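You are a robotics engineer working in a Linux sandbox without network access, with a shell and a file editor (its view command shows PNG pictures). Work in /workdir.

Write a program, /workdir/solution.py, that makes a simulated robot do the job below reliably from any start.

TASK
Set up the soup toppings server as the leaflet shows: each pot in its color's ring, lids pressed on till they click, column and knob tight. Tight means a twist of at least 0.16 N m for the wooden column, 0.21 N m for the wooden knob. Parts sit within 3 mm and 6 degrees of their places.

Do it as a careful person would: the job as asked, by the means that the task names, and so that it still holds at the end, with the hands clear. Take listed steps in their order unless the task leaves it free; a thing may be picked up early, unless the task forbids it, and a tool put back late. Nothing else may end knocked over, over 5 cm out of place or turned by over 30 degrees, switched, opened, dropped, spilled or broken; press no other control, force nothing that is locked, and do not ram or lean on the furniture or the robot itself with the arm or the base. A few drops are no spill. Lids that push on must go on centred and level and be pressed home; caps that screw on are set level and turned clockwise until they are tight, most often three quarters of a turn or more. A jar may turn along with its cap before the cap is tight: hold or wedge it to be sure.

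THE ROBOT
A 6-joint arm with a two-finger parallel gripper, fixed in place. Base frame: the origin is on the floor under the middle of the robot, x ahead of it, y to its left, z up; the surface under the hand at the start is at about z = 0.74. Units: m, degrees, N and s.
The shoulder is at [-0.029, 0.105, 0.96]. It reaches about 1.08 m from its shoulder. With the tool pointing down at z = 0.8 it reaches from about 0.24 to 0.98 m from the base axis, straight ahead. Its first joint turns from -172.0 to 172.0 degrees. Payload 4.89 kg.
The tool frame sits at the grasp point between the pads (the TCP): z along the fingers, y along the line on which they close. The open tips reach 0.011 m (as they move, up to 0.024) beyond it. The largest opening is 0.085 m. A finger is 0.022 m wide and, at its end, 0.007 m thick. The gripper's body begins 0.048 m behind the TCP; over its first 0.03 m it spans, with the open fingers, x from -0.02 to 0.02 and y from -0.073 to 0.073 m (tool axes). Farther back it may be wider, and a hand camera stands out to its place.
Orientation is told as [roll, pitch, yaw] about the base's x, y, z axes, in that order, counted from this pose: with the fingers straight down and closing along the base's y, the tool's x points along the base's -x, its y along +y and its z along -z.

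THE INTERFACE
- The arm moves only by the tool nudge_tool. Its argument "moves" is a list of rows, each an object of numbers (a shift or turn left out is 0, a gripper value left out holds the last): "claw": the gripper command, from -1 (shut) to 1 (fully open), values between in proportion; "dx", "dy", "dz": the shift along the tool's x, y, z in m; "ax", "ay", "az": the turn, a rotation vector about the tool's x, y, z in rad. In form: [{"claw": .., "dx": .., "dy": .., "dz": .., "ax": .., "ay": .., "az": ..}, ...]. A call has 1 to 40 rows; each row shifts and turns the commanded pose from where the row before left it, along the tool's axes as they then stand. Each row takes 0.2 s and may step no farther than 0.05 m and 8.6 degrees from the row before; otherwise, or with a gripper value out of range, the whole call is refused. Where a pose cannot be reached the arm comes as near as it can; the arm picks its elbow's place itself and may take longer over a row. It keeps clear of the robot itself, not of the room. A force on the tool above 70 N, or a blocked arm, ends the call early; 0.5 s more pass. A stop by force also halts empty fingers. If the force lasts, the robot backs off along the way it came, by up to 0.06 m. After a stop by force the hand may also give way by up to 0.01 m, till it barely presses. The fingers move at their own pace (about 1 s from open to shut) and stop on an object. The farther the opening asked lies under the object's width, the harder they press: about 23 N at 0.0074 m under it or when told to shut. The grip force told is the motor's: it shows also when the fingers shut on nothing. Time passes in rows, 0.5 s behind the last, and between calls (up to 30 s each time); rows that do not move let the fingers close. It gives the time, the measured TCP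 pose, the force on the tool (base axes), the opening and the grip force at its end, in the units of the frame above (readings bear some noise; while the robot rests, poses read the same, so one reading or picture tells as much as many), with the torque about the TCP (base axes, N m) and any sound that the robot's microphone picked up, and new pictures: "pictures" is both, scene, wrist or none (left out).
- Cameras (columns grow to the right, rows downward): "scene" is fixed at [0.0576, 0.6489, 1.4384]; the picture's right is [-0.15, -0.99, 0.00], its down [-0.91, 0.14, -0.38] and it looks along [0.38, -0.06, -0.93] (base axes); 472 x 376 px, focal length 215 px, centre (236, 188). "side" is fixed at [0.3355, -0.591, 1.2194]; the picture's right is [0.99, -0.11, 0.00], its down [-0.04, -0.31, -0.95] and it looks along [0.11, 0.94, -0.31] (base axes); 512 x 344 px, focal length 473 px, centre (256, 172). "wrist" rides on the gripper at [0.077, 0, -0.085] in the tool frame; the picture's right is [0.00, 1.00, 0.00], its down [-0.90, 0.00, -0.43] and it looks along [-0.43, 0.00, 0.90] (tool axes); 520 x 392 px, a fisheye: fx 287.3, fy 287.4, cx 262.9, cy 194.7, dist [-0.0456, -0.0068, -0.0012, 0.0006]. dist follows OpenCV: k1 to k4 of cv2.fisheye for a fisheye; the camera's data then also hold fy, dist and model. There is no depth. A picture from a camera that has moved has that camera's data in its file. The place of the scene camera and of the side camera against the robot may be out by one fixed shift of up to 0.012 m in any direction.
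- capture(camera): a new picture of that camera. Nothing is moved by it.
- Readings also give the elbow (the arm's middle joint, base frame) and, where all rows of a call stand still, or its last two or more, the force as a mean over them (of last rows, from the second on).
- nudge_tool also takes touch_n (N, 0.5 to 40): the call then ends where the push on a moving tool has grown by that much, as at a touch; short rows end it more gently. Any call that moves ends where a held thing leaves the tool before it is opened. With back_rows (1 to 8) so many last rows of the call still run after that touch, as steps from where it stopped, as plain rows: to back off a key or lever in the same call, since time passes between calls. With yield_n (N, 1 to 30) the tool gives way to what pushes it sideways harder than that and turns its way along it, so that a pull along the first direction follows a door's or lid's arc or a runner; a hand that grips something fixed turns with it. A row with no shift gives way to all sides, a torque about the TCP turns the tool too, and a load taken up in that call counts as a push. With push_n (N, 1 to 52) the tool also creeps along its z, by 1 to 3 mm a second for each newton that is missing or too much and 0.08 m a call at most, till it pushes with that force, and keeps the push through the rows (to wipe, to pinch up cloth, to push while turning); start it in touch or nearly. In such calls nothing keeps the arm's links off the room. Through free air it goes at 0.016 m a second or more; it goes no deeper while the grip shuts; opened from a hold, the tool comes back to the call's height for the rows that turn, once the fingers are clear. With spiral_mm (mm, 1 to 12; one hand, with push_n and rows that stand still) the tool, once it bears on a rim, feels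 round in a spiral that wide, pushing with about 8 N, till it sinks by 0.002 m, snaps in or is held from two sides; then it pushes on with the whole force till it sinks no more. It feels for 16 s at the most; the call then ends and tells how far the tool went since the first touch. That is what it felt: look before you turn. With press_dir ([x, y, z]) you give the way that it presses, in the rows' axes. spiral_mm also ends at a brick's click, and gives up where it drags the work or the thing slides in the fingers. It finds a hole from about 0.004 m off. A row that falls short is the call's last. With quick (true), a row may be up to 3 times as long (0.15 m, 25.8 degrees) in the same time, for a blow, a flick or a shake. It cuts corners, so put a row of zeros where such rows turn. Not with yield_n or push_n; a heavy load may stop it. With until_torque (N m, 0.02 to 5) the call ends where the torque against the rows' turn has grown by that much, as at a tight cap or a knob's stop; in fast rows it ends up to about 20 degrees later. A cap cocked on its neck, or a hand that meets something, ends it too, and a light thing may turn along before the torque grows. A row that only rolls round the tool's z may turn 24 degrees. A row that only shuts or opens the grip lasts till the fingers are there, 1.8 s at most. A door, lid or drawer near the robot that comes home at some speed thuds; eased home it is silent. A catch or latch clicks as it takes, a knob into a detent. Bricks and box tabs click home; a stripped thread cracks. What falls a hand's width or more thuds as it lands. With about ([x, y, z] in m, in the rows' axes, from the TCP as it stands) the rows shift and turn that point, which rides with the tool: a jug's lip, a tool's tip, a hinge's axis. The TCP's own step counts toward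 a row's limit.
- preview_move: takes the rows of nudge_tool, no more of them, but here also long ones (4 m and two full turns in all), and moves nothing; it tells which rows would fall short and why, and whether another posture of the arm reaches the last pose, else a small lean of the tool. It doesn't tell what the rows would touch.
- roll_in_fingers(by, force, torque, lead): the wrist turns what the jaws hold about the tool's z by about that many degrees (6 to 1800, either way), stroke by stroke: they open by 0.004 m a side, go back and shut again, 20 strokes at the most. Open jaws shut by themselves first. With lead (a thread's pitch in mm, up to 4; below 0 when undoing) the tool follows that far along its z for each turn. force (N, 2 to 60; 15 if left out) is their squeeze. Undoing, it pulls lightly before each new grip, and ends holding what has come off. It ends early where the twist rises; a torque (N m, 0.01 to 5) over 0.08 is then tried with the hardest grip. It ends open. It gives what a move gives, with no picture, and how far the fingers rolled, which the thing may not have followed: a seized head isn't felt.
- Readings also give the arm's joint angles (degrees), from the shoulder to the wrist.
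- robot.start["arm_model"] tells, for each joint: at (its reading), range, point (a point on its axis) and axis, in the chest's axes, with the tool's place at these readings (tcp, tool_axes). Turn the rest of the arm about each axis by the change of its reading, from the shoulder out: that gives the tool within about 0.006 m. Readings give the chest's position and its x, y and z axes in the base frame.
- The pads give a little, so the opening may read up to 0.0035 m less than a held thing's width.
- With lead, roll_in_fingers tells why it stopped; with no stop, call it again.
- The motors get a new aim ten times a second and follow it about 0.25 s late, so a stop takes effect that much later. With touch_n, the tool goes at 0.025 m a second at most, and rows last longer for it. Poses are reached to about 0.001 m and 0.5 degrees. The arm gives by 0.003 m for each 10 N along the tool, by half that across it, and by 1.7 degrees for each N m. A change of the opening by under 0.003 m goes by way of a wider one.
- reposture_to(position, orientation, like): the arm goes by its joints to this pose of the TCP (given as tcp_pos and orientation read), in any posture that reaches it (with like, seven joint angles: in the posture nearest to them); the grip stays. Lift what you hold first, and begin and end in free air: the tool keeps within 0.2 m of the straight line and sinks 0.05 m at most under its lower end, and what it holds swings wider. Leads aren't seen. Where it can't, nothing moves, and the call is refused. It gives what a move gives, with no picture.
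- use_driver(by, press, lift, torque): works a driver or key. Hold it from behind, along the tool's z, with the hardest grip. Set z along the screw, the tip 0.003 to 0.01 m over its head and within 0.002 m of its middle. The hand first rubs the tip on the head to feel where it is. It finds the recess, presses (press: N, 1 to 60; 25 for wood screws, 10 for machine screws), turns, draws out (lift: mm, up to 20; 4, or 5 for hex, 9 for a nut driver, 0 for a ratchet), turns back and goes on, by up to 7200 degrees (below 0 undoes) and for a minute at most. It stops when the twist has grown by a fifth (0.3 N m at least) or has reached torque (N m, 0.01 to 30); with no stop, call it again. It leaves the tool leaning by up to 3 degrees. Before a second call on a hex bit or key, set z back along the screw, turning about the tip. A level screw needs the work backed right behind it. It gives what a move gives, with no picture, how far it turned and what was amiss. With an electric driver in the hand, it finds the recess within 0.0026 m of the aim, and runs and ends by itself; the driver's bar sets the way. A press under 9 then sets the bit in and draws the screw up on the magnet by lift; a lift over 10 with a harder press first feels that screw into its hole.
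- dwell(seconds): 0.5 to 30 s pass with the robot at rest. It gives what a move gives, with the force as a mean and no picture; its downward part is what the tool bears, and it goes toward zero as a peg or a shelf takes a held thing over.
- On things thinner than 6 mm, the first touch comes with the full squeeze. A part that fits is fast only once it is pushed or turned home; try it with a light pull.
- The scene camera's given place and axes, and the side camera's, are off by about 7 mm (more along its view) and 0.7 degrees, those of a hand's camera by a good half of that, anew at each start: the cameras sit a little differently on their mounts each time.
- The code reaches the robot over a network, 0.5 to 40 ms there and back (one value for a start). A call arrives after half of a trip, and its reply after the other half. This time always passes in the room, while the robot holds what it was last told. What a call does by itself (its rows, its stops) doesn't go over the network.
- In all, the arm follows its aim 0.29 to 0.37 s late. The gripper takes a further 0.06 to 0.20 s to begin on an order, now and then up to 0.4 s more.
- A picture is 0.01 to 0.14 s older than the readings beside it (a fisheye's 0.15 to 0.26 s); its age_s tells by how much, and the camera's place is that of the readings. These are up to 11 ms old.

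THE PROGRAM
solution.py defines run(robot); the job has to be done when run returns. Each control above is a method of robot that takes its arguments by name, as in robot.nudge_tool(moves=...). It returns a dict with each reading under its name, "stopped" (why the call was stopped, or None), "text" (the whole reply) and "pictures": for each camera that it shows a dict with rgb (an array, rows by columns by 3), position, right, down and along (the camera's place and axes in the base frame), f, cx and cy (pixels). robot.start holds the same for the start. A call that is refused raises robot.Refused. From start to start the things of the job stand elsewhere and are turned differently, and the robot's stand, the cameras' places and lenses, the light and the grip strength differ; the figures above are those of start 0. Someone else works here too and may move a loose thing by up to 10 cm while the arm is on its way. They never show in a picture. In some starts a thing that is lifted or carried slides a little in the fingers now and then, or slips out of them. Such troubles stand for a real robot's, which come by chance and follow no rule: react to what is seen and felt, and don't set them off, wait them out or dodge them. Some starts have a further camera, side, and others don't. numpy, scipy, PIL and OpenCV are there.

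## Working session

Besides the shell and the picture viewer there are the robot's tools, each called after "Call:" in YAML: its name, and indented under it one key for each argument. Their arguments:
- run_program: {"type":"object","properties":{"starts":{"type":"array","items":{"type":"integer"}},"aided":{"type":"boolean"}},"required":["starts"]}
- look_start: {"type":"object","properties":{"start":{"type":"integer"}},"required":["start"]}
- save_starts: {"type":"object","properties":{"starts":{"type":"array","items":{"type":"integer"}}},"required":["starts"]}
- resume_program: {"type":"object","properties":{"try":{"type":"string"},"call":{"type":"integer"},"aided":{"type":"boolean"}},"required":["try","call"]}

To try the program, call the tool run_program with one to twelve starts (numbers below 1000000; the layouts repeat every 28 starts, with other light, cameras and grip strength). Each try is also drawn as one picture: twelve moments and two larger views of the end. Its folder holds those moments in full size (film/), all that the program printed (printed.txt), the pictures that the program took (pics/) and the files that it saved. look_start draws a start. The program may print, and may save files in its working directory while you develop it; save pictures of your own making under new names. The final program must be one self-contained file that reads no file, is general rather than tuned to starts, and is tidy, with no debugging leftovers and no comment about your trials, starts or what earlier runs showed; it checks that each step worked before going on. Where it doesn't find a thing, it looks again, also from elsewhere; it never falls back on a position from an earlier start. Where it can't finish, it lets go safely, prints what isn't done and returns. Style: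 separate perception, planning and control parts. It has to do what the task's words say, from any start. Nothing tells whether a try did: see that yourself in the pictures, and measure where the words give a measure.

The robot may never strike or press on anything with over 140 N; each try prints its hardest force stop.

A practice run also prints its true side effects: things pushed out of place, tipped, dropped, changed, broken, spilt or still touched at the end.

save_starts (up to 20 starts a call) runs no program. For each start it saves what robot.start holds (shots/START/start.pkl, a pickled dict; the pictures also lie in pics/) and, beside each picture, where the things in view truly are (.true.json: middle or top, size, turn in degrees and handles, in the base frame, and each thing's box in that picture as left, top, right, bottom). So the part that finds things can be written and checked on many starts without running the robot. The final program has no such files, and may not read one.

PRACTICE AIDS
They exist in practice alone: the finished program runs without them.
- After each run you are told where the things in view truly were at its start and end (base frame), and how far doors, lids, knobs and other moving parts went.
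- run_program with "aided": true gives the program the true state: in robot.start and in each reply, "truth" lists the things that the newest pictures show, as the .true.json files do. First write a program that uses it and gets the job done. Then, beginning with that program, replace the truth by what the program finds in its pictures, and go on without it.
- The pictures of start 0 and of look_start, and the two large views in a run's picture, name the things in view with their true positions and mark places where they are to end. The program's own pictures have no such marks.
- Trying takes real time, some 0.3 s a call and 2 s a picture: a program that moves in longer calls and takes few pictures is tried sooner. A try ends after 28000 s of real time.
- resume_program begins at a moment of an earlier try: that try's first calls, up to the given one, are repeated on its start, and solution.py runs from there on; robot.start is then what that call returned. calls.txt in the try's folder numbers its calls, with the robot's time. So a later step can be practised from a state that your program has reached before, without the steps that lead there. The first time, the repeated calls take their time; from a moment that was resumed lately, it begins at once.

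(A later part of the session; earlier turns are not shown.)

```bash
cd /workdir; sed -n 331,600p src/e_find.py
```

```text
def blurs_for(part, views, reach=0.004):
    """Blurs, in pixels, for a fit that starts up to reach away."""
    widest = max(reach * view.focal[0] / np.linalg.norm(view.eye - part.middle) for view in views)
    return np.geomspace(np.clip(widest, 3.0, 9.0), 0.8, 5 if widest > 5 else 4)


def measure_standing(part, views, others, level_enough):
    options, blurs = fit_options(part, others), blurs_for(part, views)
    top = shift(z=part.shape.height)
    straighten = swing(part.pose[:3, 2], -UP if part.upside_down else UP)
    upright = frame(place_of(part.pose @ top), straighten @ part.pose[:3, :3]) @ inverse(top)
    levels = [fit_edges(part.body, moved(upright, dz * UP), views, (0.004, 0.004, 0.004, 0, 0, 0), blurs, **options)
              for dz in (-BOARD / 2, BOARD / 2)]
    level, match = max(((p, edge_score(part.body, p, views, **options)) for p in levels), key=lambda item: item[1])
    best = level, match
    if LOOKS[part.kind].may_lean and 0.15 < match < level_enough:
        leaning = [level @ top @ turn("z", a) @ turn("x", 14) @ turn("z", -a) @ inverse(top) for a in range(0, 360, 45)]
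        leaning = [fit_edges(part.body, p, views, (0.008, 0.008, 0.005, 8, 8, 0), blurs[:2], **options) for p in leaning]
        for start in sorted(leaning, key=lambda p: -edge_score(part.body, p, views, **options))[:2] + [part.pose]:
            pose = fit_edges(part.body, start, views, (0.008, 0.008, 0.005, 10, 10, 0), blurs[1:], **options)
            score = edge_score(part.body, pose, views, **options)
            if 5 < lean_of(pose) < 30 and score > max(best[1], match + 0.02):
                best = pose, score
    return best


def measure_lying(part, views, others):
    options, blurs = fit_options(part, others), blurs_for(part, views)
    yaws = range(0, 360, 20) if part.shape.stubby else (0, -5, 5, 180)
    starts = [frame(part.middle) @ turn("z", yaw) @ frame(-part.middle) @ part.pose for yaw in yaws]
    starts = [slide_search(part.body, pose, views, 0.008, step=0.002, blur=2.0, **options) for pose in starts]
    starts.sort(key=lambda pose: -edge_score(part.body, pose, views, blur=2.0, **options))
    poses = [fit_edges(part.body, pose, views, (0.008, 0.008, 0.006, 10, 10, 15), blurs, **options)
             for pose in starts[:4]]
    poses = [frame(place_of(pose)) @ turn("z", bearing(pose[:3, 2])) @ turn("y", tilt_of(pose)) for pose in poses]
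    return max(((pose, edge_score(part.body, pose, views, **options)) for pose in poses), key=lambda fit: fit[1])


ROUGH = 0.04    # toppings look rougher than this, plain plastic does not


def roughness(pose, views, others):
    """How uneven the pot's top looks; ROUGH where the views do not show it."""
    ticks = np.arange(-0.012, 0.0121, 0.003)
    points = apply(pose, [(x, y, SHAPES["pot"].height - 0.002) for x in ticks for y in ticks])
    found = []
    for view in views:
        hidden = any(shape.hides(apply(inverse(where), points), apply(inverse(where), view.eye)).any()
                     for shape, where in others)
        if unit(view.eye - points[0]) @ pose[:3, 2] > 0.35 and view.shows(points).all() and not hidden:
            levels = np.log(view.sample(view.project(points)).mean(axis=1) + 20).reshape(len(ticks), -1)
            found.append(np.mean([np.abs(np.diff(levels, 2, axis=axis)).mean() for axis in (0, 1)]))
    return np.mean(found) if found else ROUGH


def measure(part, views, others, level_enough=1.0):
    """The part fitted to the views from its present pose; no lean is tried if it matches that well when level."""
    if part.lying:
        pose, match = measure_lying(part, views, others)
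    else:
        pose, match = measure_standing(part, views, others, level_enough)
        if part.strayed and LOOKS[part.kind].may_flip:
            flipped = dataclasses.replace(part, pose=part.pose @ part.shape.overturned)
            fits = (pose, match), measure_standing(flipped, views, others, level_enough)
            pose, match = max(fits, key=lambda fit: fit[1] + 0.02 * fit[0][2, 2])
    if part.strayed and part.kind == "pot":
        # Toppings show at a pot's open end, while its bottom is plain.
        pose = max((pose, pose @ part.shape.overturned), key=lambda p: roughness(p, views, neighbours(part, others)))
    return dataclasses.replace(part, pose=pose, match=match, views=views)


def pot_side(pose, view, heights, others):
    """The colours of a pot's wall every two degrees round it, and how squarely the view shows them."""
    points = apply(pose, np.array([circle(0.0252, height, 180) for height in heights]))
    facing = np.sum(unit(view.eye - points) * (circle(1.0, 0, 180) @ pose[:3, :3].T), axis=2)
    weight = ramp(facing, 0.15, 0.8) * view.shows(points)
    for shape, where in others:
        back = inverse(where)
        weight[weight > 0] *= ~shape.hides(apply(back, points[weight > 0]), apply(back, view.eye))
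    return view.sample(view.project(points)), weight.min(axis=0) / np.linalg.norm(view.eye - place_of(pose))


def pot_tints(part, others):
    """How well the pot's wall matches each colour."""
    total, count = np.zeros(len(HUES)), 1e-6
    for view in part.views:
        rgb, weight = pot_side(part.pose, view, (0.008, 0.011, 0.039, 0.042), neighbours(part, others))
        total += [np.sum(tint(rgb, colour).mean(axis=0) * weight) for colour in HUES]
        count += weight.sum()
    return dict(zip(HUES, total / count))


def read_label(part, views, others):
    """The pot's pose turned so that the label lies on its -y, and whether the views settle that."""
    total, weight = np.zeros(180), np.zeros(180)
    for view in views:
        pose = fit_edges(part.body, part.pose, [view], (0.001, 0.001, 0, 0, 0, 0), (1.5, 0.8), **fit_options(part, others))
        rgb, w = pot_side(pose, view, (0.020, 0.023, 0.026, 0.029, 0.038, 0.041), neighbours(part, others))
        band, wall = chroma(rgb[:4].mean(axis=0)), chroma(rgb[4:].mean(axis=0))
        paper = ramp(np.linalg.norm(band - wall, axis=1) / np.maximum(np.linalg.norm(wall, axis=1), 0.3), 0.25, 0.7)
        total, weight = total + paper * w ** 2, weight + w ** 2
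    yaws = np.arange(0, 360, 0.5)
    label = ramp(np.abs(wrap(np.arange(0, 360, 2) - yaws[:, None] + 90)), LABEL_ARC / 2 + 3, LABEL_ARC / 2 - 3)
    misfit = np.sum(weight * (label - total / np.maximum(weight, 1e-9)) ** 2, axis=1)
    yaw = np.degrees(np.angle(np.sum(np.exp(1j * np.radians(yaws) - (misfit - misfit.min()) / 0.5))))
    margin = misfit[np.abs(wrap(yaws - yaw)) > 9].min() - misfit.min()
    return part.pose @ turn("z", yaw), float(margin)


def is_credible(part, scene, without=None):
    """Whether the part, as measured, matches the pictures, rests on the table or a board, and overlaps nothing."""
    axis = apply(part.pose, np.linspace(0.1, 0.9, 4)[:, None] * part.shape.height * UP)
    gap = min(shape.distance(apply(inverse(pose), axis)).min() for shape, pose in scene.solids(without))
    return (part.match >= LOOKS[part.kind].match and -0.007 < part.lowest - scene.table < BOARD + 0.007
            and gap > 0.5 * part.shape.outline[1, 0])


def candidates(kind, views, plan, scene, count, lying, without=None):
    """One after the other, credible parts of this kind, standing or lying, where no known thing is."""
    others, spot = scene.solids(without), spot_lying if lying else spot_standing
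    allowed = free_cells(kind, views, plan, scene, without)
    for pose in spot(kind, [view.masked(others) for view in views], plan, scene.table, allowed, count):
        part = Part(kind, pose, in_holder=kind == "spoon" and not lying, strayed=without is not None)
        shown = best_views(part, views)
        if len(shown) > 1:
            part = measure(part, shown, others, LOOKS[kind].match + 0.08)
            if is_credible(part, scene, without):
                part.pose = moved(part.pose, max(scene.table - part.lowest, 0) * UP)
                yield part


def distinct(parts):
    """The parts, best match first, without those that lie where a better one does."""
    parts = sorted(parts, key=lambda part: -part.match)
    return [part for i, part in enumerate(parts)
            if all(flat_distance(part.middle, other.middle) > part.shape.radius + 0.01 for other in parts[:i])]


def detect(kind, views, plan, scene, count):
    """Up to count more parts of this kind, best first; those that stand are sought first."""
    found = []
    for lying in (False, True)[:1 + bool(LOOKS[kind].lying)]:
        for part in candidates(kind, views, plan, scene, count + (3 if lying else 10), lying):
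            found = distinct(found + [part])
            if len(found) >= count and found[count - 1].match > LOOKS[kind].match + 0.05:
                return found[:count]
    return found[:count]


def whereabouts(part, views, plan, scene):
    """The part as it may now stand or lie, the likeliest guess first."""
    found = [guess for lying in (False, True)[:1 + bool(LOOKS[part.kind].lying)]
             for guess in candidates(part.kind, views, plan, scene, 4 if lying else 6, lying, part)]
    return [guess for guess in distinct(found)
            if part.kind != "pot" or has_colour(guess, part.colour, scene.solids(part))]


def name_colours(scene):
    """Gives each loose pot one of the colours that are left, so that they match best as a whole."""
    pots = scene.loose("pot")
    taken = [pot.colour for pot in scene.all_of("pot") if pot.placed]
    left = [colour for colour in HUES if colour not in taken]
    tints = [pot_tints(pot, scene.solids(pot)) for pot in pots]
    costs = np.array([[-np.log(tint_of[colour] + 0.01) for colour in left] for tint_of in tints]).reshape(len(pots), len(left))
    for row, column in zip(*linear_sum_assignment(costs)):
        pots[row].colour = left[column]


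def has_colour(pot, colour, others):
    tints = pot_tints(pot, others)
    return tints[colour] > 0.3 * max(tints.values())


BOWL_MATCH = 0.38    # the least share of a bowl's outline that must lie on edges


def bowl_outline(pose, view):
    """The outline of a spoon's bowl, half an ellipsoid that is open toward -y: points and tangents."""
    axes, centre = pose[:3, :3] * BOWL_RADII, apply(pose, BOWL_CENTRE)
    eye = np.linalg.solve(axes, view.eye - centre)
    back, rim = circle(1.0, count=48) @ swing(UP, eye).T, circle(1.0, count=48)[:, [0, 2, 1]]
    back, rim = back[back[:, 1] > 0], rim[(rim @ eye > 0) | (eye[1] < 0)]
    return np.r_[back, rim] @ axes.T + centre, unit(np.r_[np.cross(eye, back), np.cross((0, 1, 0), rim)] @ axes.T)


def read_bowl(part, views, play):
    """The spoon's pose, turned about its handle and shifted by up to play to fit its bowl, and how well that fits."""
    ticks = np.linspace(-play, play, 1 + 2 * min(round(play / 0.0003), 9))
    shifts = np.array([(x, y, 0) for x in ticks for y in ticks if np.hypot(x, y) <= play + 1e-6])
    views = [view for view in views if view.shows(apply(part.pose, BOWL_CENTRE), 30)]

    def support(pose):
        total = np.zeros(len(shifts))
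        for view in views:
            points, tangents = bowl_outline(pose, view)
            probe = EdgeProbe(view, points, tangents, 4 + round(4000 * play), 6.0)
            total += probe.support(shifts @ probe.gain.T, 1.0) / len(points) / len(views)
        return total

    poses = [part.pose @ turn("z", yaw) for yaw in range(0, 360, 2)]
    scores = np.array([support(pose) for pose in poses])
    best = np.argmax(sum(np.roll(scores.max(axis=1), k) for k in range(-2, 3)))
    return moved(poses[best], shifts[np.argmax(scores[best])]), float(scores[best].max())


def match_of(part, views, others):
    return edge_score(part.body, part.pose, views, **fit_options(part, others))


def examine(part, views, scene):
    """The part as close views show it, at or near its known place; None if the last view does not show it there."""
    others = scene.solids(part)
    options = fit_options(part, others)
    pose = slide_search(part.body, part.pose, views, 0.012, step=0.0015, blur=2.0, **options)
    earlier = part.views[:3] if flat_distance(place_of(pose), place_of(part.pose)) < 0.004 else []
    seen = measure(dataclasses.replace(part, pose=pose), views + earlier, others)
    for level in (scene.table, scene.table + BOARD):
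        if lean_of(seen.pose) < 1 and abs(seen.lowest - level) < 0.003:
            rested = moved(seen.pose, (level - seen.lowest) * UP)
            seen.pose = fit_edges(part.body, rested, views, (0.002, 0.002, 0, 0, 0, 0), (2.0, 1.2, 0.8), **options)
    seen.match = match_of(seen, views[-1:], others)
    seen.pose = moved(seen.pose, max(scene.table - seen.lowest, 0) * UP)
    return seen if seen.match > 0.85 * LOOKS[part.kind].match else None


def measure_hold(part, hold, view):
    """The held part's pose in the tool frame; it may have slid down between the pads, or swung round them."""
    views, options = [view.from_tool()], fit_options(part, [])
    down = -view.tool[2, :3] * (1, 0, 1)
    pinch = shift(z=fingertip_reach(view.opening) - 0.008)

    def swung(pivot, sag=0.0):
        return pinch @ turn("x", sag) @ turn("y", pivot) @ inverse(pinch) @ hold

    def best_fit(starts, spread, blurs=(3, 1.8, 1.0, 0.8)):
        poses = [fit_edges(part.body, start, views, spread, blurs, **options) for start in starts]
        return max(((pose, edge_score(part.body, pose, views, **options)) for pose in poses), key=lambda fit: fit[1])

    if part.kind == "dish":
        # It is held by its wall alone, so it may also sag and slide outward.
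        starts = [swung(pivot, sag) for pivot in (0, -10, 10) for sag in (0, -6, 6, -12, 12)]
        pose, match = best_fit(starts, (0.004, 0.004, 0.004, 5, 5, 5), (6, 4, 2.5, 1.5, 1.0, 0.8))
        change = place_of(pose) - place_of(hold)
        print("HOLDS", round(match, 2), np.round(change * 1000, 1))
        if match < 0.35:
            return hold
        return pose if np.linalg.norm(change) > 0.0035 else moved(hold, change / 2)
    unmoved, match = best_fit([hold], (0.0003, 0.0003, 0.0002, 0.3, 0.3, 0))
    starts = [moved(swung(pivot), slid * down)
              for pivot in (0, -6, 6, -12, 12, -20, 20) for slid in np.arange(0, 0.025, 0.002)]
    starts.sort(key=lambda pose: -edge_score(part.body, pose, views, blur=2.5, **options))
    pose, other_match = best_fit(starts[:6], (0.0003, 0.0003, 0.0005, 0.3, 1.0, 0))
    print("HOLDS", round(match, 2), round(other_match, 2), np.round(place_of(unmoved) - place_of(hold), 4) * 1000, np.round(place_of(pose) - place_of(hold), 4) * 1000, round(angle_between(pose[:3, 2], hold[:3, 2]), 1))
    if other_match > match + 0.08:
        return pose
    return moved(hold, 0.5 * (place_of(unmoved) - place_of(hold)) * (1, 0, 0))


def measure_seated(part, seat, views, others, rise=0.002):
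    """The part's pose as the views show it at its seat, and how well it matches."""
    seated = dataclasses.replace(part, pose=seat)
    pose = fit_edges(part.body, seat, views, (0.002, 0.002, rise, 0, 0, 0), blurs_for(seated, views, 0.003),
                     **fit_options(seated, others))
    return pose, match_of(dataclasses.replace(part, pose=pose), views, others)
```

```bash
cd /workdir; cat src/g_kinematics.py src/h_planner.py
```

```text
# ======================================================================================
# Planning: reach
# ======================================================================================

POINTING_DOWN = frame(axes=np.diag([-1.0, 1.0, -1.0]))


def tool_pose(position, yaw, pitch=0.0, roll=0.0):
    """A tool pose that points down, then leans about its own y (pitch) and x (roll).

    With pitch 0 the hand camera stands behind the TCP and looks along the yaw.
    """
    return frame(position) @ turn("z", yaw) @ POINTING_DOWN @ turn("y", pitch) @ turn("x", roll)


class Kinematics:
    """The arm's build, taken from the robot's own model. The methods take one pose or an array of them."""

    def __init__(self, start):
        model = start["arm_model"]
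        chest = frame(start["chest position"], np.array(start["chest axes"]).T)
        points, axes = apply(chest, model["point"]), np.array(model["axis"]) @ chest[:3, :3].T
        across = axes[1]
        self.origin = np.r_[points[0, :2], points[1, 2]]
        self.length = sum(np.linalg.norm(np.cross(points[b] - points[a], across)) for a, b in ((1, 3), (3, 4)))
        self.offset = (points[5] - self.origin) @ across
        self.side = (points[5] - points[4]) @ across
        self.link = abs((points[6] - points[5]) @ axes[5])
        self.hand = (apply(chest, model["tcp"]) - points[5]) @ axes[6]
        self.roll_limit = min(np.abs(model["range"][6])) - 8

    def wrist(self, poses):
        """The wrist's three joints, from the hand back to the forearm."""
        z = poses[..., :3, 2]
        centre = poses[..., :3, 3] - self.hand * z
        x, y, _ = np.moveaxis(centre - self.origin, -1, 0)
        pan = np.arctan2(y, x) - np.arcsin(self.offset / np.maximum(np.hypot(x, y), abs(self.offset)))
        across = np.stack([-np.sin(pan), np.cos(pan), 0 * pan], axis=-1)
        middle = centre - self.link * unit(np.cross(z, across))
        return centre, middle, middle - self.side * across

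    def roll(self, poses):
        """The last joint's angle."""
        centre, middle, _ = self.wrist(poses)
        x, y = (np.sum(poses[..., :3, i] * (centre - middle), axis=-1) for i in (0, 1))
        return np.degrees(np.arctan2(y, -x))

    def spare(self, poses):
        """How far the arm is from being stretched out or folded."""
        span = np.sqrt(np.sum((self.wrist(poses)[2] - self.origin) ** 2, axis=-1) - (self.offset - self.side) ** 2)
        return np.minimum(self.length - span, span - 0.2)

    def reaches(self, poses, spare=0.012):
        return (self.spare(poses) >= spare) & (np.abs(self.roll(poses)) <= self.roll_limit)

    def drawn_in(self, pose, by=0.0):
        """The pose drawn toward the robot by so much, and farther till it is within reach; the roll stays."""
        inward = unit((self.origin - place_of(pose)) * (1, 1, 0))
        poses = (moved(pose, (by + extra) * inward) for extra in np.arange(0, 0.3, 0.01))
        near = next((p for p in poses if self.spare(p) >= 0.012), pose)
        return near @ turn("z", wrap(self.roll(pose) - self.roll(near)))

    def line(self, a, b, step, twist):
        """The poses from a to b in even steps, with the wrist rolling the way that its joint allows."""
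        span, rolls = place_of(b) - place_of(a), (self.roll(a), self.roll(b))
        lean = Rotation.from_matrix(swing(a[:3, 2], b[:3, 2])).as_rotvec()
        count = int(np.ceil(max(np.linalg.norm(span) / step, 1)))
        count = max(count, int(np.hypot(rolls[1] - rolls[0], np.degrees(np.linalg.norm(lean))) / twist))
        while True:
            shares = np.linspace(0, 1, count + 1)[:, None]
            poses = np.tile(a, (count + 1, 1, 1))
            poses[:, :3, 3] += shares * span
            poses[:, :3, :3] = Rotation.from_rotvec(shares * lean).as_matrix() @ a[:3, :3]
            missing = np.radians(np.linspace(*rolls, count + 1) - self.roll(poses))
            poses[:, :3, :3] = poses[:, :3, :3] @ Rotation.from_rotvec(missing[:, None] * UP).as_matrix()
            turns = Rotation.from_matrix(poses[:, :3, :3])
            if np.degrees((turns[:-1].inv() * turns[1:]).magnitude().max()) <= twist:
                return poses
            count += 1


# ======================================================================================
# Planning: grips, view points and routes
# ======================================================================================

FULL_OPENING = 0.085
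PAD_WIDTH = 0.022
WRIST_RADIUS = 0.065
HAND_CAMERA = np.array([0.077, 0.0, -0.085])
CLEAR_SIGHT = unit([-0.30, 0.0, 0.95])      # the hand camera's line of sight that the fingers hide least
STANDOFF = 0.07                             # a grip is approached, and left, from this far along the tool
LIFT = 0.035                                # a part is first lifted straight up by this much
HOVER = 0.025                               # and is looked at this far over where it goes in
PITCHES = np.array([0, 8, -8, 16, -16, 24, -24, 32, -32, 40, -40, 50, -50])
LYING_PITCHES = np.array([32, -32, 40, -40, 48, -48, 56, -56, 64, -64, 72, -72, 80])
YAWS = np.arange(0, 360, 10)
TURNS = np.array([turn("z", yaw) for yaw in YAWS])


@dataclasses.dataclass
class Handling:
    """How a kind of part is held and set in its place."""
    width: float          # between the pads
    tips: float           # the fingertips' height over the part's foot
    entry: float          # how far over its seat the part meets its ring, rim, stud or socket
    play: float = 0.001   # how far off the middle it still goes in
    thread: float = 0.0   # how far over its seat its thread stops it
    tight: float = 0.0    # the twist (N m) at which it is tight
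    spare: tuple = (0.014, 0.007)   # by how much the fingers may be wider than the part on their way to it

    @property
    def release(self):
        return self.width + 0.007


HANDLING = {
    "pot": Handling(0.050, 0.027, 0.010),
    "lid": Handling(0.0586, 0.0015, 0.0078),
    "column": Handling(0.024, 0.076, 0.010, thread=0.004, tight=0.16),
    "dish": Handling(0.005, 0.0105, 0.016, spare=(0.011,)),
    "knob": Handling(0.028, 0.025, 0.012, thread=0.007, tight=0.21),
    "spoon": Handling(0.009, 0.058, 0.028, play=0.0022, spare=(0.023,)),
}


@dataclasses.dataclass
class Grip:
    tool: np.ndarray      # the tool's pose in the part's frame
    opening: float        # on the way to the part
    turn: np.ndarray      # how the part will be turned on its seat
    cost: float


def side_grip(kind, pitch, tips, lying=False):
    """The tool's pose in the part's frame with the pads on both sides of the part, leaning by pitch from its axis."""
    width, side = HANDLING[kind].width, np.sign(pitch)
    back = shift(z=-fingertip_reach(width))
    if lying:
        # The pads' lower corner reaches past the part's axis, but not down to the table.
        past = min(width / 2 - 0.0015, 0.008)
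        return tool_pose((-side * past, 0, tips + 0.006), 0, pitch) @ shift(-side * PAD_WIDTH / 2) @ back
    if kind == "spoon":
        return tool_pose(tips * UP, 0, pitch) @ back
    # Leaning pads meet a broad part near their lower corner.
    tips += 0.004 * abs(np.sin(np.radians(pitch)))
    return tool_pose(tips * UP, 0, pitch) @ shift(side * 0.007 * min(abs(pitch) / 15, 1)) @ back


def grip_table(takes, leaves):
    """Each style of grip at every yaw: the tool's poses in the part's frame and in the frame of its next place."""
    return TURNS @ np.array(takes)[:, None], TURNS @ np.array(leaves)[:, None]


@functools.cache
def standing_grips(kind, lying=False):
    """Grips that take the part as it stands or lies, and stand it upright."""
    handling = HANDLING[kind]
    if kind == "dish":
        wall = shift(0, -0.038, handling.tips) @ POINTING_DOWN @ turn("x", -38)
        styles = [wall @ turn("z", flip) @ shift(z=-fingertip_reach(handling.width)) for flip in (0, 180)]
    else:
        styles = [side_grip(kind, pitch, handling.tips, lying) for pitch in (LYING_PITCHES if lying else PITCHES)]
    return grip_table(styles, styles)


@functools.cache
def overturning_grips(kind):
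    """Grips that take an upside-down part low at its side, and set it on its edge past its tipping point
    or, if it is not flat, on its side."""
    shape, takes, leaves = SHAPES[kind], [], []
    tips = max(shape.height - HANDLING[kind].tips - 0.012, 0.0015)
    overturn = 110 if shape.height < shape.radius else 90
    for pitch in (54, 60, 66, 72):
        take, leave = shape.overturned @ side_grip(kind, pitch, tips), tool_pose((0, 0, 0), 0, pitch - overturn)
        hull = apply(leave @ inverse(take), shape.hull)
        takes.append(take)
        leaves.append(moved(leave, (shape.radius, 0, 0) - hull[np.argmin(hull[:, 2])]))
    return grip_table(takes, leaves)


@functools.cache
def laying_grips(kind):
    """Grips that take a long, lying part from above anywhere along its shaft, and lay it down again."""
    shape = SHAPES[kind]
    takes = [side_grip(kind, 90, tips, lying=True) @ turn("z", flip)
             for tips in np.arange(0.014, shape.outline[2, 1], 0.012) for flip in (0, 180)]
    laid = shift(z=HANDLING[kind].width / 2) @ lying_stance(shape, 0) @ turn("z", 180)
    return grip_table(takes, laid @ takes)


def grips_for(part, purpose):
    """The grips with which to "seat" the part on the server, or to "stand" or "lay" it on a clearing; or None."""
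    if part.upside_down:
        return overturning_grips(part.kind) if purpose == "stand" and part.kind != "dish" else None
    if purpose == "lay":
        return laying_grips(part.kind) if part.lying and not part.shape.stubby else None
    if purpose == "seat" and HANDLING[part.kind].tight:
        return None if part.lying else [poses[:1] for poses in standing_grips(part.kind)]
    return standing_grips(part.kind, part.lying)


@functools.cache
def hand_spheres(opening):
    """Spheres (x, y, z, radius) in the tool frame that outline the hand."""
    half, tip = opening / 2, fingertip_reach(opening)
    finger = [(x, half + y, tip - z, 0.0) for x in (-0.011, -0.004, 0.004, 0.011)
              for y, z in ((0, 0), (0.007, 0), (0.014, 0.007), (0.014, 0.017), (0.015, 0.027), (0, 0.013), (0, 0.026))]
    knuckle = np.array([0, half + 0.0165, tip - 0.042, 0.0135])
    top = np.array([0, 0.0495 + 0.07 * opening, -0.065 - 0.3 * opening, 0.0135])
    finger += list(np.linspace(knuckle, top, 6)) + [(0, 0.4 * half + 0.008, -0.048, 0.019), (0, 0.035, -0.08, 0.028)]
    body = [(0, 0, -0.075, 0.028), (0, 0, -0.115, 0.043), (0, 0, -0.155, 0.048), (0, 0, -0.2, 0.055),
            (0.082, 0, -0.098, 0.024), (0.055, 0, -0.117, 0.022), (-0.042, 0, -0.097, 0.02), (-0.042, 0, -0.115, 0.02)]
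    return np.concatenate([finger, np.array(finger) * (1, -1, 1, 1), body])


def raised(poses, height):
    return shift(z=height) @ poses


class Planner:
    """Chooses tool poses and ways that the arm reaches and that keep clear of the scene."""

    MARGIN = 0.015
    OVER_LOOSE_THINGS = 0.045

    def __init__(self, kinematics, scene):
        self.kinematics, self.scene = kinematics, scene

    def clearance(self, poses, opening, part=None, hold=None, floor=0.0):
        """For each pose, how near the hand comes to anything but the part; with hold, the part is in the hand."""
        poses = np.asarray(poses)
        spheres = hand_spheres(round(opening, 3))
        if hold is not None:
            spheres = np.r_[spheres, np.c_[apply(hold, part.shape.hull), np.zeros(len(part.shape.hull))]]
        wrist = self.kinematics.wrist(poses)
        forearm = [wrist[2] + length * unit((self.kinematics.origin - wrist[2]) * (1, 1, 0)) for length in (0.08, 0.16)]
        hand = spheres[:, :3] @ poses[:, :3, :3].transpose(0, 2, 1) + poses[:, None, :3, 3]
        points = np.concatenate([hand, np.stack([*wrist, *forearm], axis=1)], axis=1)
        radii = np.r_[spheres[:, 3], [WRIST_RADIUS] * 5]
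        height = (points[..., 2] - radii - np.where(radii > 0, BOARD, 0)).min(axis=1) - self.scene.table - floor
        # The table's height is known well, so the fingertips may come much nearer to it.
        gap = height if floor else height * 10
        gap = np.minimum(gap, (self.scene.leaflet_distance(points) - radii).min(axis=1))
        low_wrist = wrist[0][:, 2] < self.scene.table + 0.25
        for shape, where in self.scene.solids(part):
            reach = np.where(low_wrist, 0.45, 0.2) + shape.radius + shape.height
            near = np.linalg.norm(poses[:, :3, 3] - place_of(where), axis=1) < reach
            distances = shape.distance(apply(inverse(where), points[near])) - radii
            gap[near] = np.minimum(gap[near], distances.min(axis=1, initial=np.inf))
        return gap

    def is_free(self, pose, opening):
        return self.kinematics.reaches(pose) and self.clearance([pose], opening, floor=0.03)[0] > self.MARGIN

    def _costs(self, tools, usable, part, openings, rise):
        """The cost of each tool pose at the part, with the way along the tool and straight up by rise."""
        tools, costs = tools.reshape(-1, 4, 4), np.full(usable.size, np.inf)
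        ways = np.array([tools @ shift(z=-back) for back in (0, 0.012, 0.03, STANDOFF)])
        lifts = np.array([raised(tools, height) for height in (0, rise / 2, rise)])
        chosen = usable.ravel() & self.kinematics.reaches(np.r_[ways, lifts]).all(axis=0)
        if chosen.any():
            gaps = [self.clearance(poses[:, chosen].reshape(-1, 4, 4), opening, part).reshape(len(poses), -1)
                    for poses, opening in zip((ways, lifts), openings)]
            gap = np.concatenate(gaps).min(axis=0)
            lean = np.degrees(np.arccos(np.clip(-tools[chosen, 2, 2], -1, 1)))
            costs[chosen] = np.where(gap > 0.001, 8 * np.clip(1 - gap / 0.011, 0, 1) ** 2 + (lean / 20) ** 2, np.inf)
        return costs.reshape(usable.shape)

    def choose_grip(self, part, seat, present, shunned=(), purpose="seat"):
        """The best grip that takes the part from where it is to the seat; None if there is none.

        shunned are the directions in which the fingers have failed to close on it.
        """
        handling, grips, on_server = HANDLING[part.kind], grips_for(part, purpose), purpose == "seat"
        if grips is None:
            return None
        tools, leaves = grips
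        usable = np.ones(tools.shape[:2], bool)
        if part.kind == "spoon":
            # Steep fingers must have the bowl flat between them.
            usable = (np.abs(tools[..., 2, 2]) < 0.87) | (YAWS % 180 == 0)
        picks, places = part.pose @ tools, seat @ leaves
        if part.lying:
            hand = hand_spheres(round(handling.width + handling.spare[-1], 3))
            usable &= (picks[..., 2, :3] @ hand[:, :3].T).min(axis=-1) + picks[..., 2, 3] > part.lowest
        options = np.array([self._costs(picks, usable, part, (handling.width + spare, handling.width), LIFT) + 1.5 * i
                            for i, spare in enumerate(handling.spare)])
        pick = options.min(axis=0) + np.abs(self.kinematics.roll(picks) - self.kinematics.roll(present)) / 300
        if part.kind != "dish":
            pick += 12 * np.abs(picks[..., 2, 1])
        for direction in shunned:
            pick += 20 * (np.abs(picks[..., :3, 1] @ direction) > 0.85)
        place = self._costs(places, np.ones_like(usable), part, (handling.release, handling.width),
                            handling.entry + HOVER)
        if on_server and handling.tight:
            place += (self.kinematics.roll(places) + self.kinematics.roll_limit) / 100
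        turned = YAWS[None, :] - YAWS[:, None]
        total = pick[:, :, None] + place[:, None, :]
        total += np.abs(self.kinematics.roll(picks)[:, :, None] - self.kinematics.roll(places)[:, None, :]) / 300
        if on_server and part.kind == "pot":
            total += 2.5 * (turned != 0)
        if on_server and part.kind == "spoon":
            total += 3 * (turned != 0) + 7 * (turned % 180 != 0)
        style, i, j = np.unravel_index(np.argmin(total), total.shape)
        if not np.isfinite(total[style, i, j]):
            return None
        opening = handling.width + handling.spare[np.argmin(options[:, style, i])]
        return Grip(tools[style, i], opening, leaves[style, j] @ inverse(tools[style, i]), float(total[style, i, j]))

    def choose_turn(self, part, hold, place):
        """How the held part is best turned to be stood on the place; None if the hand cannot get there."""
        handling = HANDLING[part.kind]
        tools = (place @ TURNS @ inverse(hold))[None]
        costs = self._costs(tools, np.ones((1, len(YAWS)), bool), part, (handling.release, handling.width), HOVER)[0]
        return TURNS[np.argmin(costs)] if np.isfinite(costs).any() else None

    def roll_room(self, part, tool, angle):
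        """By how much of the angle the hand can roll round the part from this pose, with its fingers open."""
        steps = np.linspace(0, angle, int(abs(angle) / 5) + 2)
        poses = np.array([tool @ turn("z", step) for step in steps])
        fine = np.abs(self.kinematics.roll(tool) + steps) <= self.kinematics.roll_limit
        fine &= self.clearance(poses, HANDLING[part.kind].release, part) > 0.002
        return float(steps[max(np.cumprod(fine).sum() - 1, 0)])

    def choose_stroke(self, part, angle):
        """An upright tool pose on the part from which the hand rolls by as much of the angle as it can."""
        tools = part.pose @ standing_grips(part.kind)[0][0]
        tools = tools[self.kinematics.reaches(tools)]
        rooms = np.abs([self.roll_room(part, tool, angle) for tool in tools])
        gaps = self.clearance(tools, HANDLING[part.kind].release, part)
        return tools[np.argmax(rooms + 500 * np.minimum(gaps, 0.01))]

    def choose_clearing(self, part, purpose="stand"):
        """A free, level place within easy reach where a part can be set down; a spoon stands in an empty holder."""
        def room(pose):
            return min(flat_distance(place_of(pose), place_of(where)) - shape.radius
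                       for shape, where in self.scene.solids(part) if where is not pose)

        def merit(pose):
            return min(room(pose), 0.12) - 0.3 * abs(flat_distance(place_of(pose), self.kinematics.origin) - 0.58)

        places = self.scene.holders if (part.kind, purpose) == ("spoon", "stand") else self.scene.clearings
        size = part.shape.height / 2 if purpose == "lay" else part.shape.radius
        return max((pose for pose in places if room(pose) > size + 0.004), key=merit,
                   default=shift(*part.middle[:2], part.lowest))

    def viewpoint(self, point, yaw, distance, opening, pitch=0.0, roll=0.0):
        """A free tool pose from which the camera sees the point, as much like the wish as can be; or None."""
        changes = itertools.product((0, -15, 15, -30, 30, -50, 50), (0, -15, 15, -30), (0, 0.04, 0.08, 0.14))
        for aside, lean, farther in sorted(changes, key=lambda c: abs(c[0]) / 15 + abs(c[1]) / 10 + c[2] / 0.03):
            tool = tool_pose((0, 0, 0), yaw + aside, pitch + lean, roll)
            tool = moved(tool, point - apply(tool, HAND_CAMERA + (distance + farther) * CLEAR_SIGHT))
            if self.is_free(tool, opening):
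                return tool
        return None

    def beside(self, tool, opening, present):
        """A free pose for a second look at what lies under the tool; or None."""
        poses = [tool @ shift(x, y, -back) for x, y in ((0, 0.07), (0, -0.07), (-0.05, 0), (0.06, 0))
                 for back in (0.04, 0.08)]
        poses[:4] = sorted(poses[:4], key=lambda pose: round(flat_distance(place_of(pose), place_of(present)), 1))
        return next((pose for pose in poses if self.is_free(pose, opening)), None)

    def route(self, start, goal, opening, part=None, hold=None):
        """The corners of a clear way from start to goal, no higher than it must be; None if there is none."""
        kinematics = self.kinematics

        def least(a, b, floor=0.0):
            poses = kinematics.line(a, b, 0.012, 8.0)
            if (kinematics.spare(poses[1:-1]) < 0.004).any():
                return -np.inf
            return self.clearance(poses, opening, part, hold, floor).min()

        ends = np.minimum(self.clearance([start, goal], opening, part, hold), self.MARGIN) - 0.002
        if flat_distance(place_of(start), place_of(goal)) < 0.1 and least(start, goal) >= ends.min():
            return [goal]
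        if least(start, goal, self.OVER_LOOSE_THINGS) >= 2 * self.MARGIN:
            return [goal]
        for height in max(start[2, 3], goal[2, 3]) + np.arange(0, 0.36, 0.02):
            first, last = (kinematics.drawn_in(raised(pose, height - pose[2, 3])) for pose in (start, goal))
            if least(start, first) < ends[0] or least(last, goal) < ends[1]:
                continue
            line = kinematics.line(first, last, 0.012, 8.0)
            for corners in ([first, last], [first, kinematics.drawn_in(line[len(line) // 2], 0.12), last]):
                if all(least(a, b, self.OVER_LOOSE_THINGS) >= self.MARGIN for a, b in zip(corners, corners[1:])):
                    return corners + [goal]
        return None
```

```bash
cd /workdir; cat src/i_control.py src/k_lookout.py
```

```text
# ======================================================================================
# Control
# ======================================================================================

class Trouble(Exception):
    """A step did not work."""


class Dropped(Trouble):
    """The held part has left the fingers."""


class Arm:
    """Moves the tool, and keeps the newest readings."""

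    MAX_ROWS = 40

    def __init__(self, robot):
        self.robot = robot
        self.kinematics = Kinematics(robot.start)
        self.reading = robot.start
        self.mount = np.eye(4)
        self.sounds = ""
        self.carrying = False

    @property
    def pose(self):
        axes = Rotation.from_euler("xyz", self.reading["orientation"], degrees=True).as_matrix()
        return frame(self.reading["tcp_pos"], axes) @ POINTING_DOWN

    @property
    def opening(self):
        return self.reading["gripper_width"]

    @property
    def snapped(self):
        """Whether a lid has clicked since the sounds were last cleared."""
        return "snap" in self.sounds

    def call(self, name, **arguments):
        """Runs one control; returns why it was stopped, or None."""
        self.reading = getattr(self.robot, name)(**arguments)
        self.sounds += str(self.reading.get("heard") or "")
        if self.carrying and "left the tool" in (self.reading["stopped"] or ""):
            raise Dropped("the part slipped out of the fingers")
        return self.reading["stopped"]

    def run_rows(self, rows, **options):
        for first in range(0, len(rows), self.MAX_ROWS):
            if self.call("nudge_tool", moves=rows[first:first + self.MAX_ROWS], **options):
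                break
        return self.reading["stopped"]

    def move(self, *targets, step=0.045, twist=8.0, opening=None, rest=1, **options):
        """Goes from the measured pose through the targets, pausing at each."""
        rows = []
        for start, target in zip((self.pose, *targets), targets):
            poses = self.kinematics.line(start, target, step, twist)
            for change in np.linalg.inv(poses[:-1]) @ poses[1:]:
                values = np.r_[place_of(change), Rotation.from_matrix(change[:3, :3]).as_rotvec()]
                rows.append(dict(zip(("dx", "dy", "dz", "ax", "ay", "az"), map(float, values))))
            rows += [{} for _ in range(rest)]
        if opening is not None:
            rows[0]["claw"] = self.claw(opening)
        return self.run_rows(rows, **options)

    def slide(self, offset, step=0.002, **options):
        """Shifts the tool along the base's axes, on top of whatever it presses with."""
        count = int(np.ceil(np.linalg.norm(offset) / step + 1e-9))
        row = dict(zip(("dx", "dy", "dz"), map(float, self.pose[:3, :3].T @ offset / count)))
        return self.run_rows([dict(row) for _ in range(count)], **options)

    def settle(self, target, point=(0, 0, 0), within=0.0004, **options):
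        """Goes to the target, and corrects till a point of the tool stands over its place."""
        stopped = self.move(target, step=0.01, **options)
        for _ in range(6):
            error = apply(target, point) - apply(self.pose, point)
            if stopped or (np.hypot(*error[:2]) < within and abs(error[2]) < 0.001):
                break
            stopped = self.slide(0.6 * error, **options)
        return stopped

    def roll(self, angle, pace=23.0, **options):
        """Rolls the tool about its z, by up to pace degrees a row; a positive angle screws in."""
        count = int(np.ceil(abs(angle) / pace + 1e-9))
        return self.run_rows([{"az": float(np.radians(angle / count))} for _ in range(count)], **options)

    @staticmethod
    def claw(opening):
        return float(np.clip(2 * opening / FULL_OPENING - 1, -1, 1))

    def set_opening(self, opening):
        self.run_rows([{"claw": self.claw(opening)}])
        return self.opening

    def force(self):
        """The mean force on the tool at rest."""
        self.call("dwell", seconds=0.8)
        return np.array(self.reading.get("mean force", self.reading["force"]), float)

    def twist(self, count):
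        """The mean of so many readings of the torque against screwing in, the newest reading first."""
        values = [self.reading["ft_torque"][2]]
        while len(values) < count:
            self.call("dwell", seconds=0.5)
            values.append(self.reading["ft_torque"][2])
        return float(np.mean(values))

    def view(self):
        """The hand camera's picture, once the arm has come to rest."""
        self.run_rows([{}], pictures="wrist")
        return View(self.reading["pictures"]["wrist"], self.pose, self.opening, self.mount)


# ======================================================================================
# Task: looking round
# ======================================================================================

SURVEY_HEIGHT = 1.06
# Distance from the robot, and bearing from the server's.
SURVEY_STOPS = [(0.45, -14), (0.45, -44), (0.68, -46), (0.80, -32), (0.80, -15),
                (0.80, 15), (0.80, 32), (0.68, 46), (0.45, 44), (0.45, 14)]
# Yaw from the server's bearing, pitch, roll and distance.
CALIBRATION_STOPS = [(-110, 10, 0, 0.29), (-50, 25, 0, 0.25), (0, -10, 0, 0.27), (0, 10, 20, 0.28),
                     (50, 25, 0, 0.30), (110, 10, -15, 0.26)]


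class Lookout:
    """Takes the hand, with its camera, from place to place, and keeps the scene up to date."""

    def __init__(self, arm):
        self.arm = arm
        self.scene = Scene(shift(*arm.pose[:2, 3], TABLE_GUESS + SLAB_HEIGHT))
        self.planner = Planner(arm.kinematics, self.scene)
        self.held = self.hold = None    # the part in the hand, and its pose in the tool frame

    def note_hold(self, part=None, hold=None):
        self.held, self.hold, self.arm.carrying = part, hold, part is not None

    def bearing_of(self, point):
        return bearing(point - self.arm.kinematics.origin)

    def travel(self, goal, opening=None):
        """Goes to the goal by a clear way; the last leg starts afresh from the measured pose."""
        widest = max(self.arm.opening, opening or 0.0)
        corners = self.planner.route(self.arm.pose, goal, widest, self.held, self.hold)
        if corners is None:
            raise Trouble("no clear way for the hand")
        corners = [pose for pose, before in zip(corners, [self.arm.pose] + corners)
                   if not np.allclose(pose, before, atol=1e-4)] or [goal]
        stopped = len(corners) > 1 and self.arm.move(*corners[:-1], opening=opening)
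        if stopped or self.arm.move(goal, step=0.035, opening=opening):
            raise Trouble(f"the hand was stopped on its way: {self.arm.reading['stopped']}")
        if self.held and self.arm.opening < 0.35 * HANDLING[self.held.kind].width:
            raise Dropped("the fingers are empty")

    def look_from(self, pose, opening=None):
        self.travel(pose, opening)
        return self.arm.view()

    def look_at(self, point, stops):
        """Views of the point; each stop is a yaw from its bearing, a pitch, a roll and a distance."""
        opening, views = None if self.held else FULL_OPENING, []
        for yaw, pitch, roll, distance in stops:
            pose = self.planner.viewpoint(point, self.bearing_of(point) + yaw, distance, FULL_OPENING, pitch, roll)
            if pose is not None:
                views.append(self.look_from(pose, opening))
        return views

    def high_pose(self, distance, direction, yaw=0.0, height=SURVEY_HEIGHT):
        xy = (self.arm.kinematics.origin + distance * heading(direction))[:2]
        return tool_pose((*xy, height), direction + yaw)

    def sweep(self, yaw=0.0, height=SURVEY_HEIGHT):
        """Views of the whole table."""
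        middle = self.bearing_of(place_of(self.scene.server))
        poses = [self.high_pose(distance, middle + aside, yaw, height) for distance, aside in SURVEY_STOPS]
        return [self.look_from(pose, FULL_OPENING) for pose in poses if self.planner.is_free(pose, FULL_OPENING)]

    def sweeps(self):
        """Ever new sets of views of the table, lower than the first and from other sides."""
        for yaw, height in ((35, 0.96), (-35, 0.98), (0, 0.93)):
            yield self.sweep(yaw, height)

    def spot_server(self, guess):
        """The server's rough pose, sought from high up: first where it is guessed, then farther round."""
        for aside, distance in ((0, 0.5), (0, 0.62), (-30, 0.5), (30, 0.5), (60, 0.5), (-60, 0.5)):
            view = self.look_from(self.high_pose(distance, self.bearing_of(guess) + aside))
            pose, score = find_server(view, self.scene.table)
            if score > 0.15:
                return pose
        raise Trouble("the server is not to be seen")

    def survey(self):
        """Finds the server, the leaflet and the parts, and fits the hand camera's mount."""
        arm, scene = self.arm, self.scene
        guess, _ = find_server(View(arm.robot.start["pictures"]["scene"]), TABLE_GUESS)
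        arm.move(raised(arm.pose, max(SURVEY_HEIGHT - arm.pose[2, 3], 0)), opening=FULL_OPENING)
        scene.server = self.spot_server(place_of(arm.pose if guess is None else guess))
        views = self.sweep()
        facing = self.bearing_of(place_of(scene.server))
        scene.leaflet = find_leaflet(views, scene.server, facing)
        scene.server = fit_server(scene.server, showing(views, scene.server), ())
        views += self.look_at(place_of(scene.server), CALIBRATION_STOPS)
        scene.server, arm.mount = calibrate(scene.server, showing(views, scene.server))
        for view in views:
            view.mount = arm.mount
        scene.leaflet = find_leaflet(views, scene.server, facing)
        if not self.add_parts(views, COUNTS):
            self.add_parts(views + next(self.sweeps()), COUNTS)

    def add_parts(self, views, kinds):
        """Looks in the views for the parts that are not yet known; returns whether all are known now."""
        scene = self.scene
        plan = Plan(place_of(scene.server), 0.72)
        for kind in kinds:
            missing = COUNTS[kind] - len(scene.all_of(kind))
            if missing:
                scene.parts += detect(kind, views, plan, scene, missing)
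                if kind == "pot":
                    name_colours(scene)
        return all(len(scene.all_of(kind)) == COUNTS[kind] for kind in kinds)

    def need_all(self, kind):
        """Makes sure that all the parts of this kind are known."""
        if len(self.scene.all_of(kind)) < COUNTS[kind] and not any(self.add_parts(v, [kind]) for v in self.sweeps()):
            raise Trouble(f"a {kind} is not to be seen")

    def search(self, part, near):
        """Finds a part anew that is not where it was: first round the given place, then on the whole table."""
        spot = np.r_[near[:2], self.scene.table]
        nearby = self.look_at(spot, [(-45, 0, 0, 0.34), (0, 5, 0, 0.38), (45, 0, 0, 0.34), (0, -15, 0, 0.32)])
        for views in itertools.chain([nearby], self.sweeps()):
            plan = Plan(spot, 0.28) if views is nearby else Plan(place_of(self.scene.server), 0.72)
            for guess in whereabouts(part, views, plan, self.scene)[:3]:
                part.pose, part.views, part.in_holder, part.strayed = guess.pose, guess.views, guess.in_holder, True
                if self.confirm(part, self.close_views(part)) and is_credible(part, self.scene, part):
                    return
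        raise Trouble(f"the {part.name} is not to be seen")

    def close_views(self, part):
        """Views of the part from close by; of one that lies, from both ends."""
        if not part.lying:
            return self.look_at(part.middle, [(-45, -5, 0, 0.2), (30, -5, 0, 0.2)])
        along = wrap(bearing(part.pose[:3, 2]) - self.bearing_of(part.middle), 180)
        yaws = sorted((wrap(along + aside) for aside in (-40, 40, 180)), key=abs, reverse=True)
        return self.look_at(part.middle, [(yaw, -15, 0, 0.19) for yaw in yaws])

    def confirm(self, part, views):
        """Whether close views show the part about where it is thought to be; if so, it is measured in them."""
        seen = examine(part, views, self.scene) if views else None
        if seen is None:
            return False
        part.pose, part.views, part.match = seen.pose, seen.views, seen.match
        if part.kind == "pot" and not part.lying:
            part.pose, _ = read_label(part, part.views, self.scene.solids(part))
        if part.kind != "spoon":
            return True
        pose, match = read_bowl(part, views, play=0.006 if part.lying else 0.0009)
        print("INBOWL", round(match, 2), np.round((place_of(pose) - place_of(part.pose)) * 1000, 1))
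        change = inverse(part.pose) @ pose
        part.pose = part.pose @ shift(z=change[2, 3]) @ turn("z", round(yaw_of(change), -1 if part.lying else 1))
        if match > BOWL_MATCH or (part.in_holder and self.check_spoon(part)):
            return True
        self.scene.vacate(part)
        return False

    def check_spoon(self, spoon):
        """Whether pictures show the bowl where the spoon stands; if so, its pose is turned as they show it."""
        edgeways = wrap(yaw_of(spoon.pose) - self.bearing_of(spoon.middle), 180)
        for stops in ([(edgeways, 17), (edgeways, -8)], [(-45, -5), (30, -5)], [(-15, -15), (70, 5)]):
            views = self.look_at(apply(spoon.pose, BOWL_CENTRE), [(yaw, pitch, 0, 0.17) for yaw, pitch in stops])
            pose, spoon.match = read_bowl(spoon, views, play=0.0027)
            print("BOWL", round(wrap(yaw_of(pose) - yaw_of(self.scene.server))), round(spoon.match, 2), np.round((place_of(pose) - place_of(spoon.pose)) * 1000, 1))
            if spoon.match > BOWL_MATCH:
                spoon.pose = frame(place_of(spoon.pose), pose[:3, :3])
                return True
        spoon.match = 0.0
        return False

    def check_server(self, view):
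        """Whether the server is still where it was; if not, it is measured anew."""
        scene = self.scene

        def others():
            held = solids_of(self.held.body, self.arm.pose @ self.hold) if self.held else []
            return [solid for part in scene.parts if part.placed for solid in solids_of(part.body, part.pose)] + held

        if server_is_at(scene.server, view, others()):
            return True
        scene.move_server(self.spot_server(place_of(scene.server)))
        views = self.look_at(place_of(scene.server), [(-50, 10, 0, 0.36), (0, 0, 0, 0.34), (50, 10, 0, 0.36)])
        scene.move_server(fit_server(scene.server, views, others()))
        return False
```

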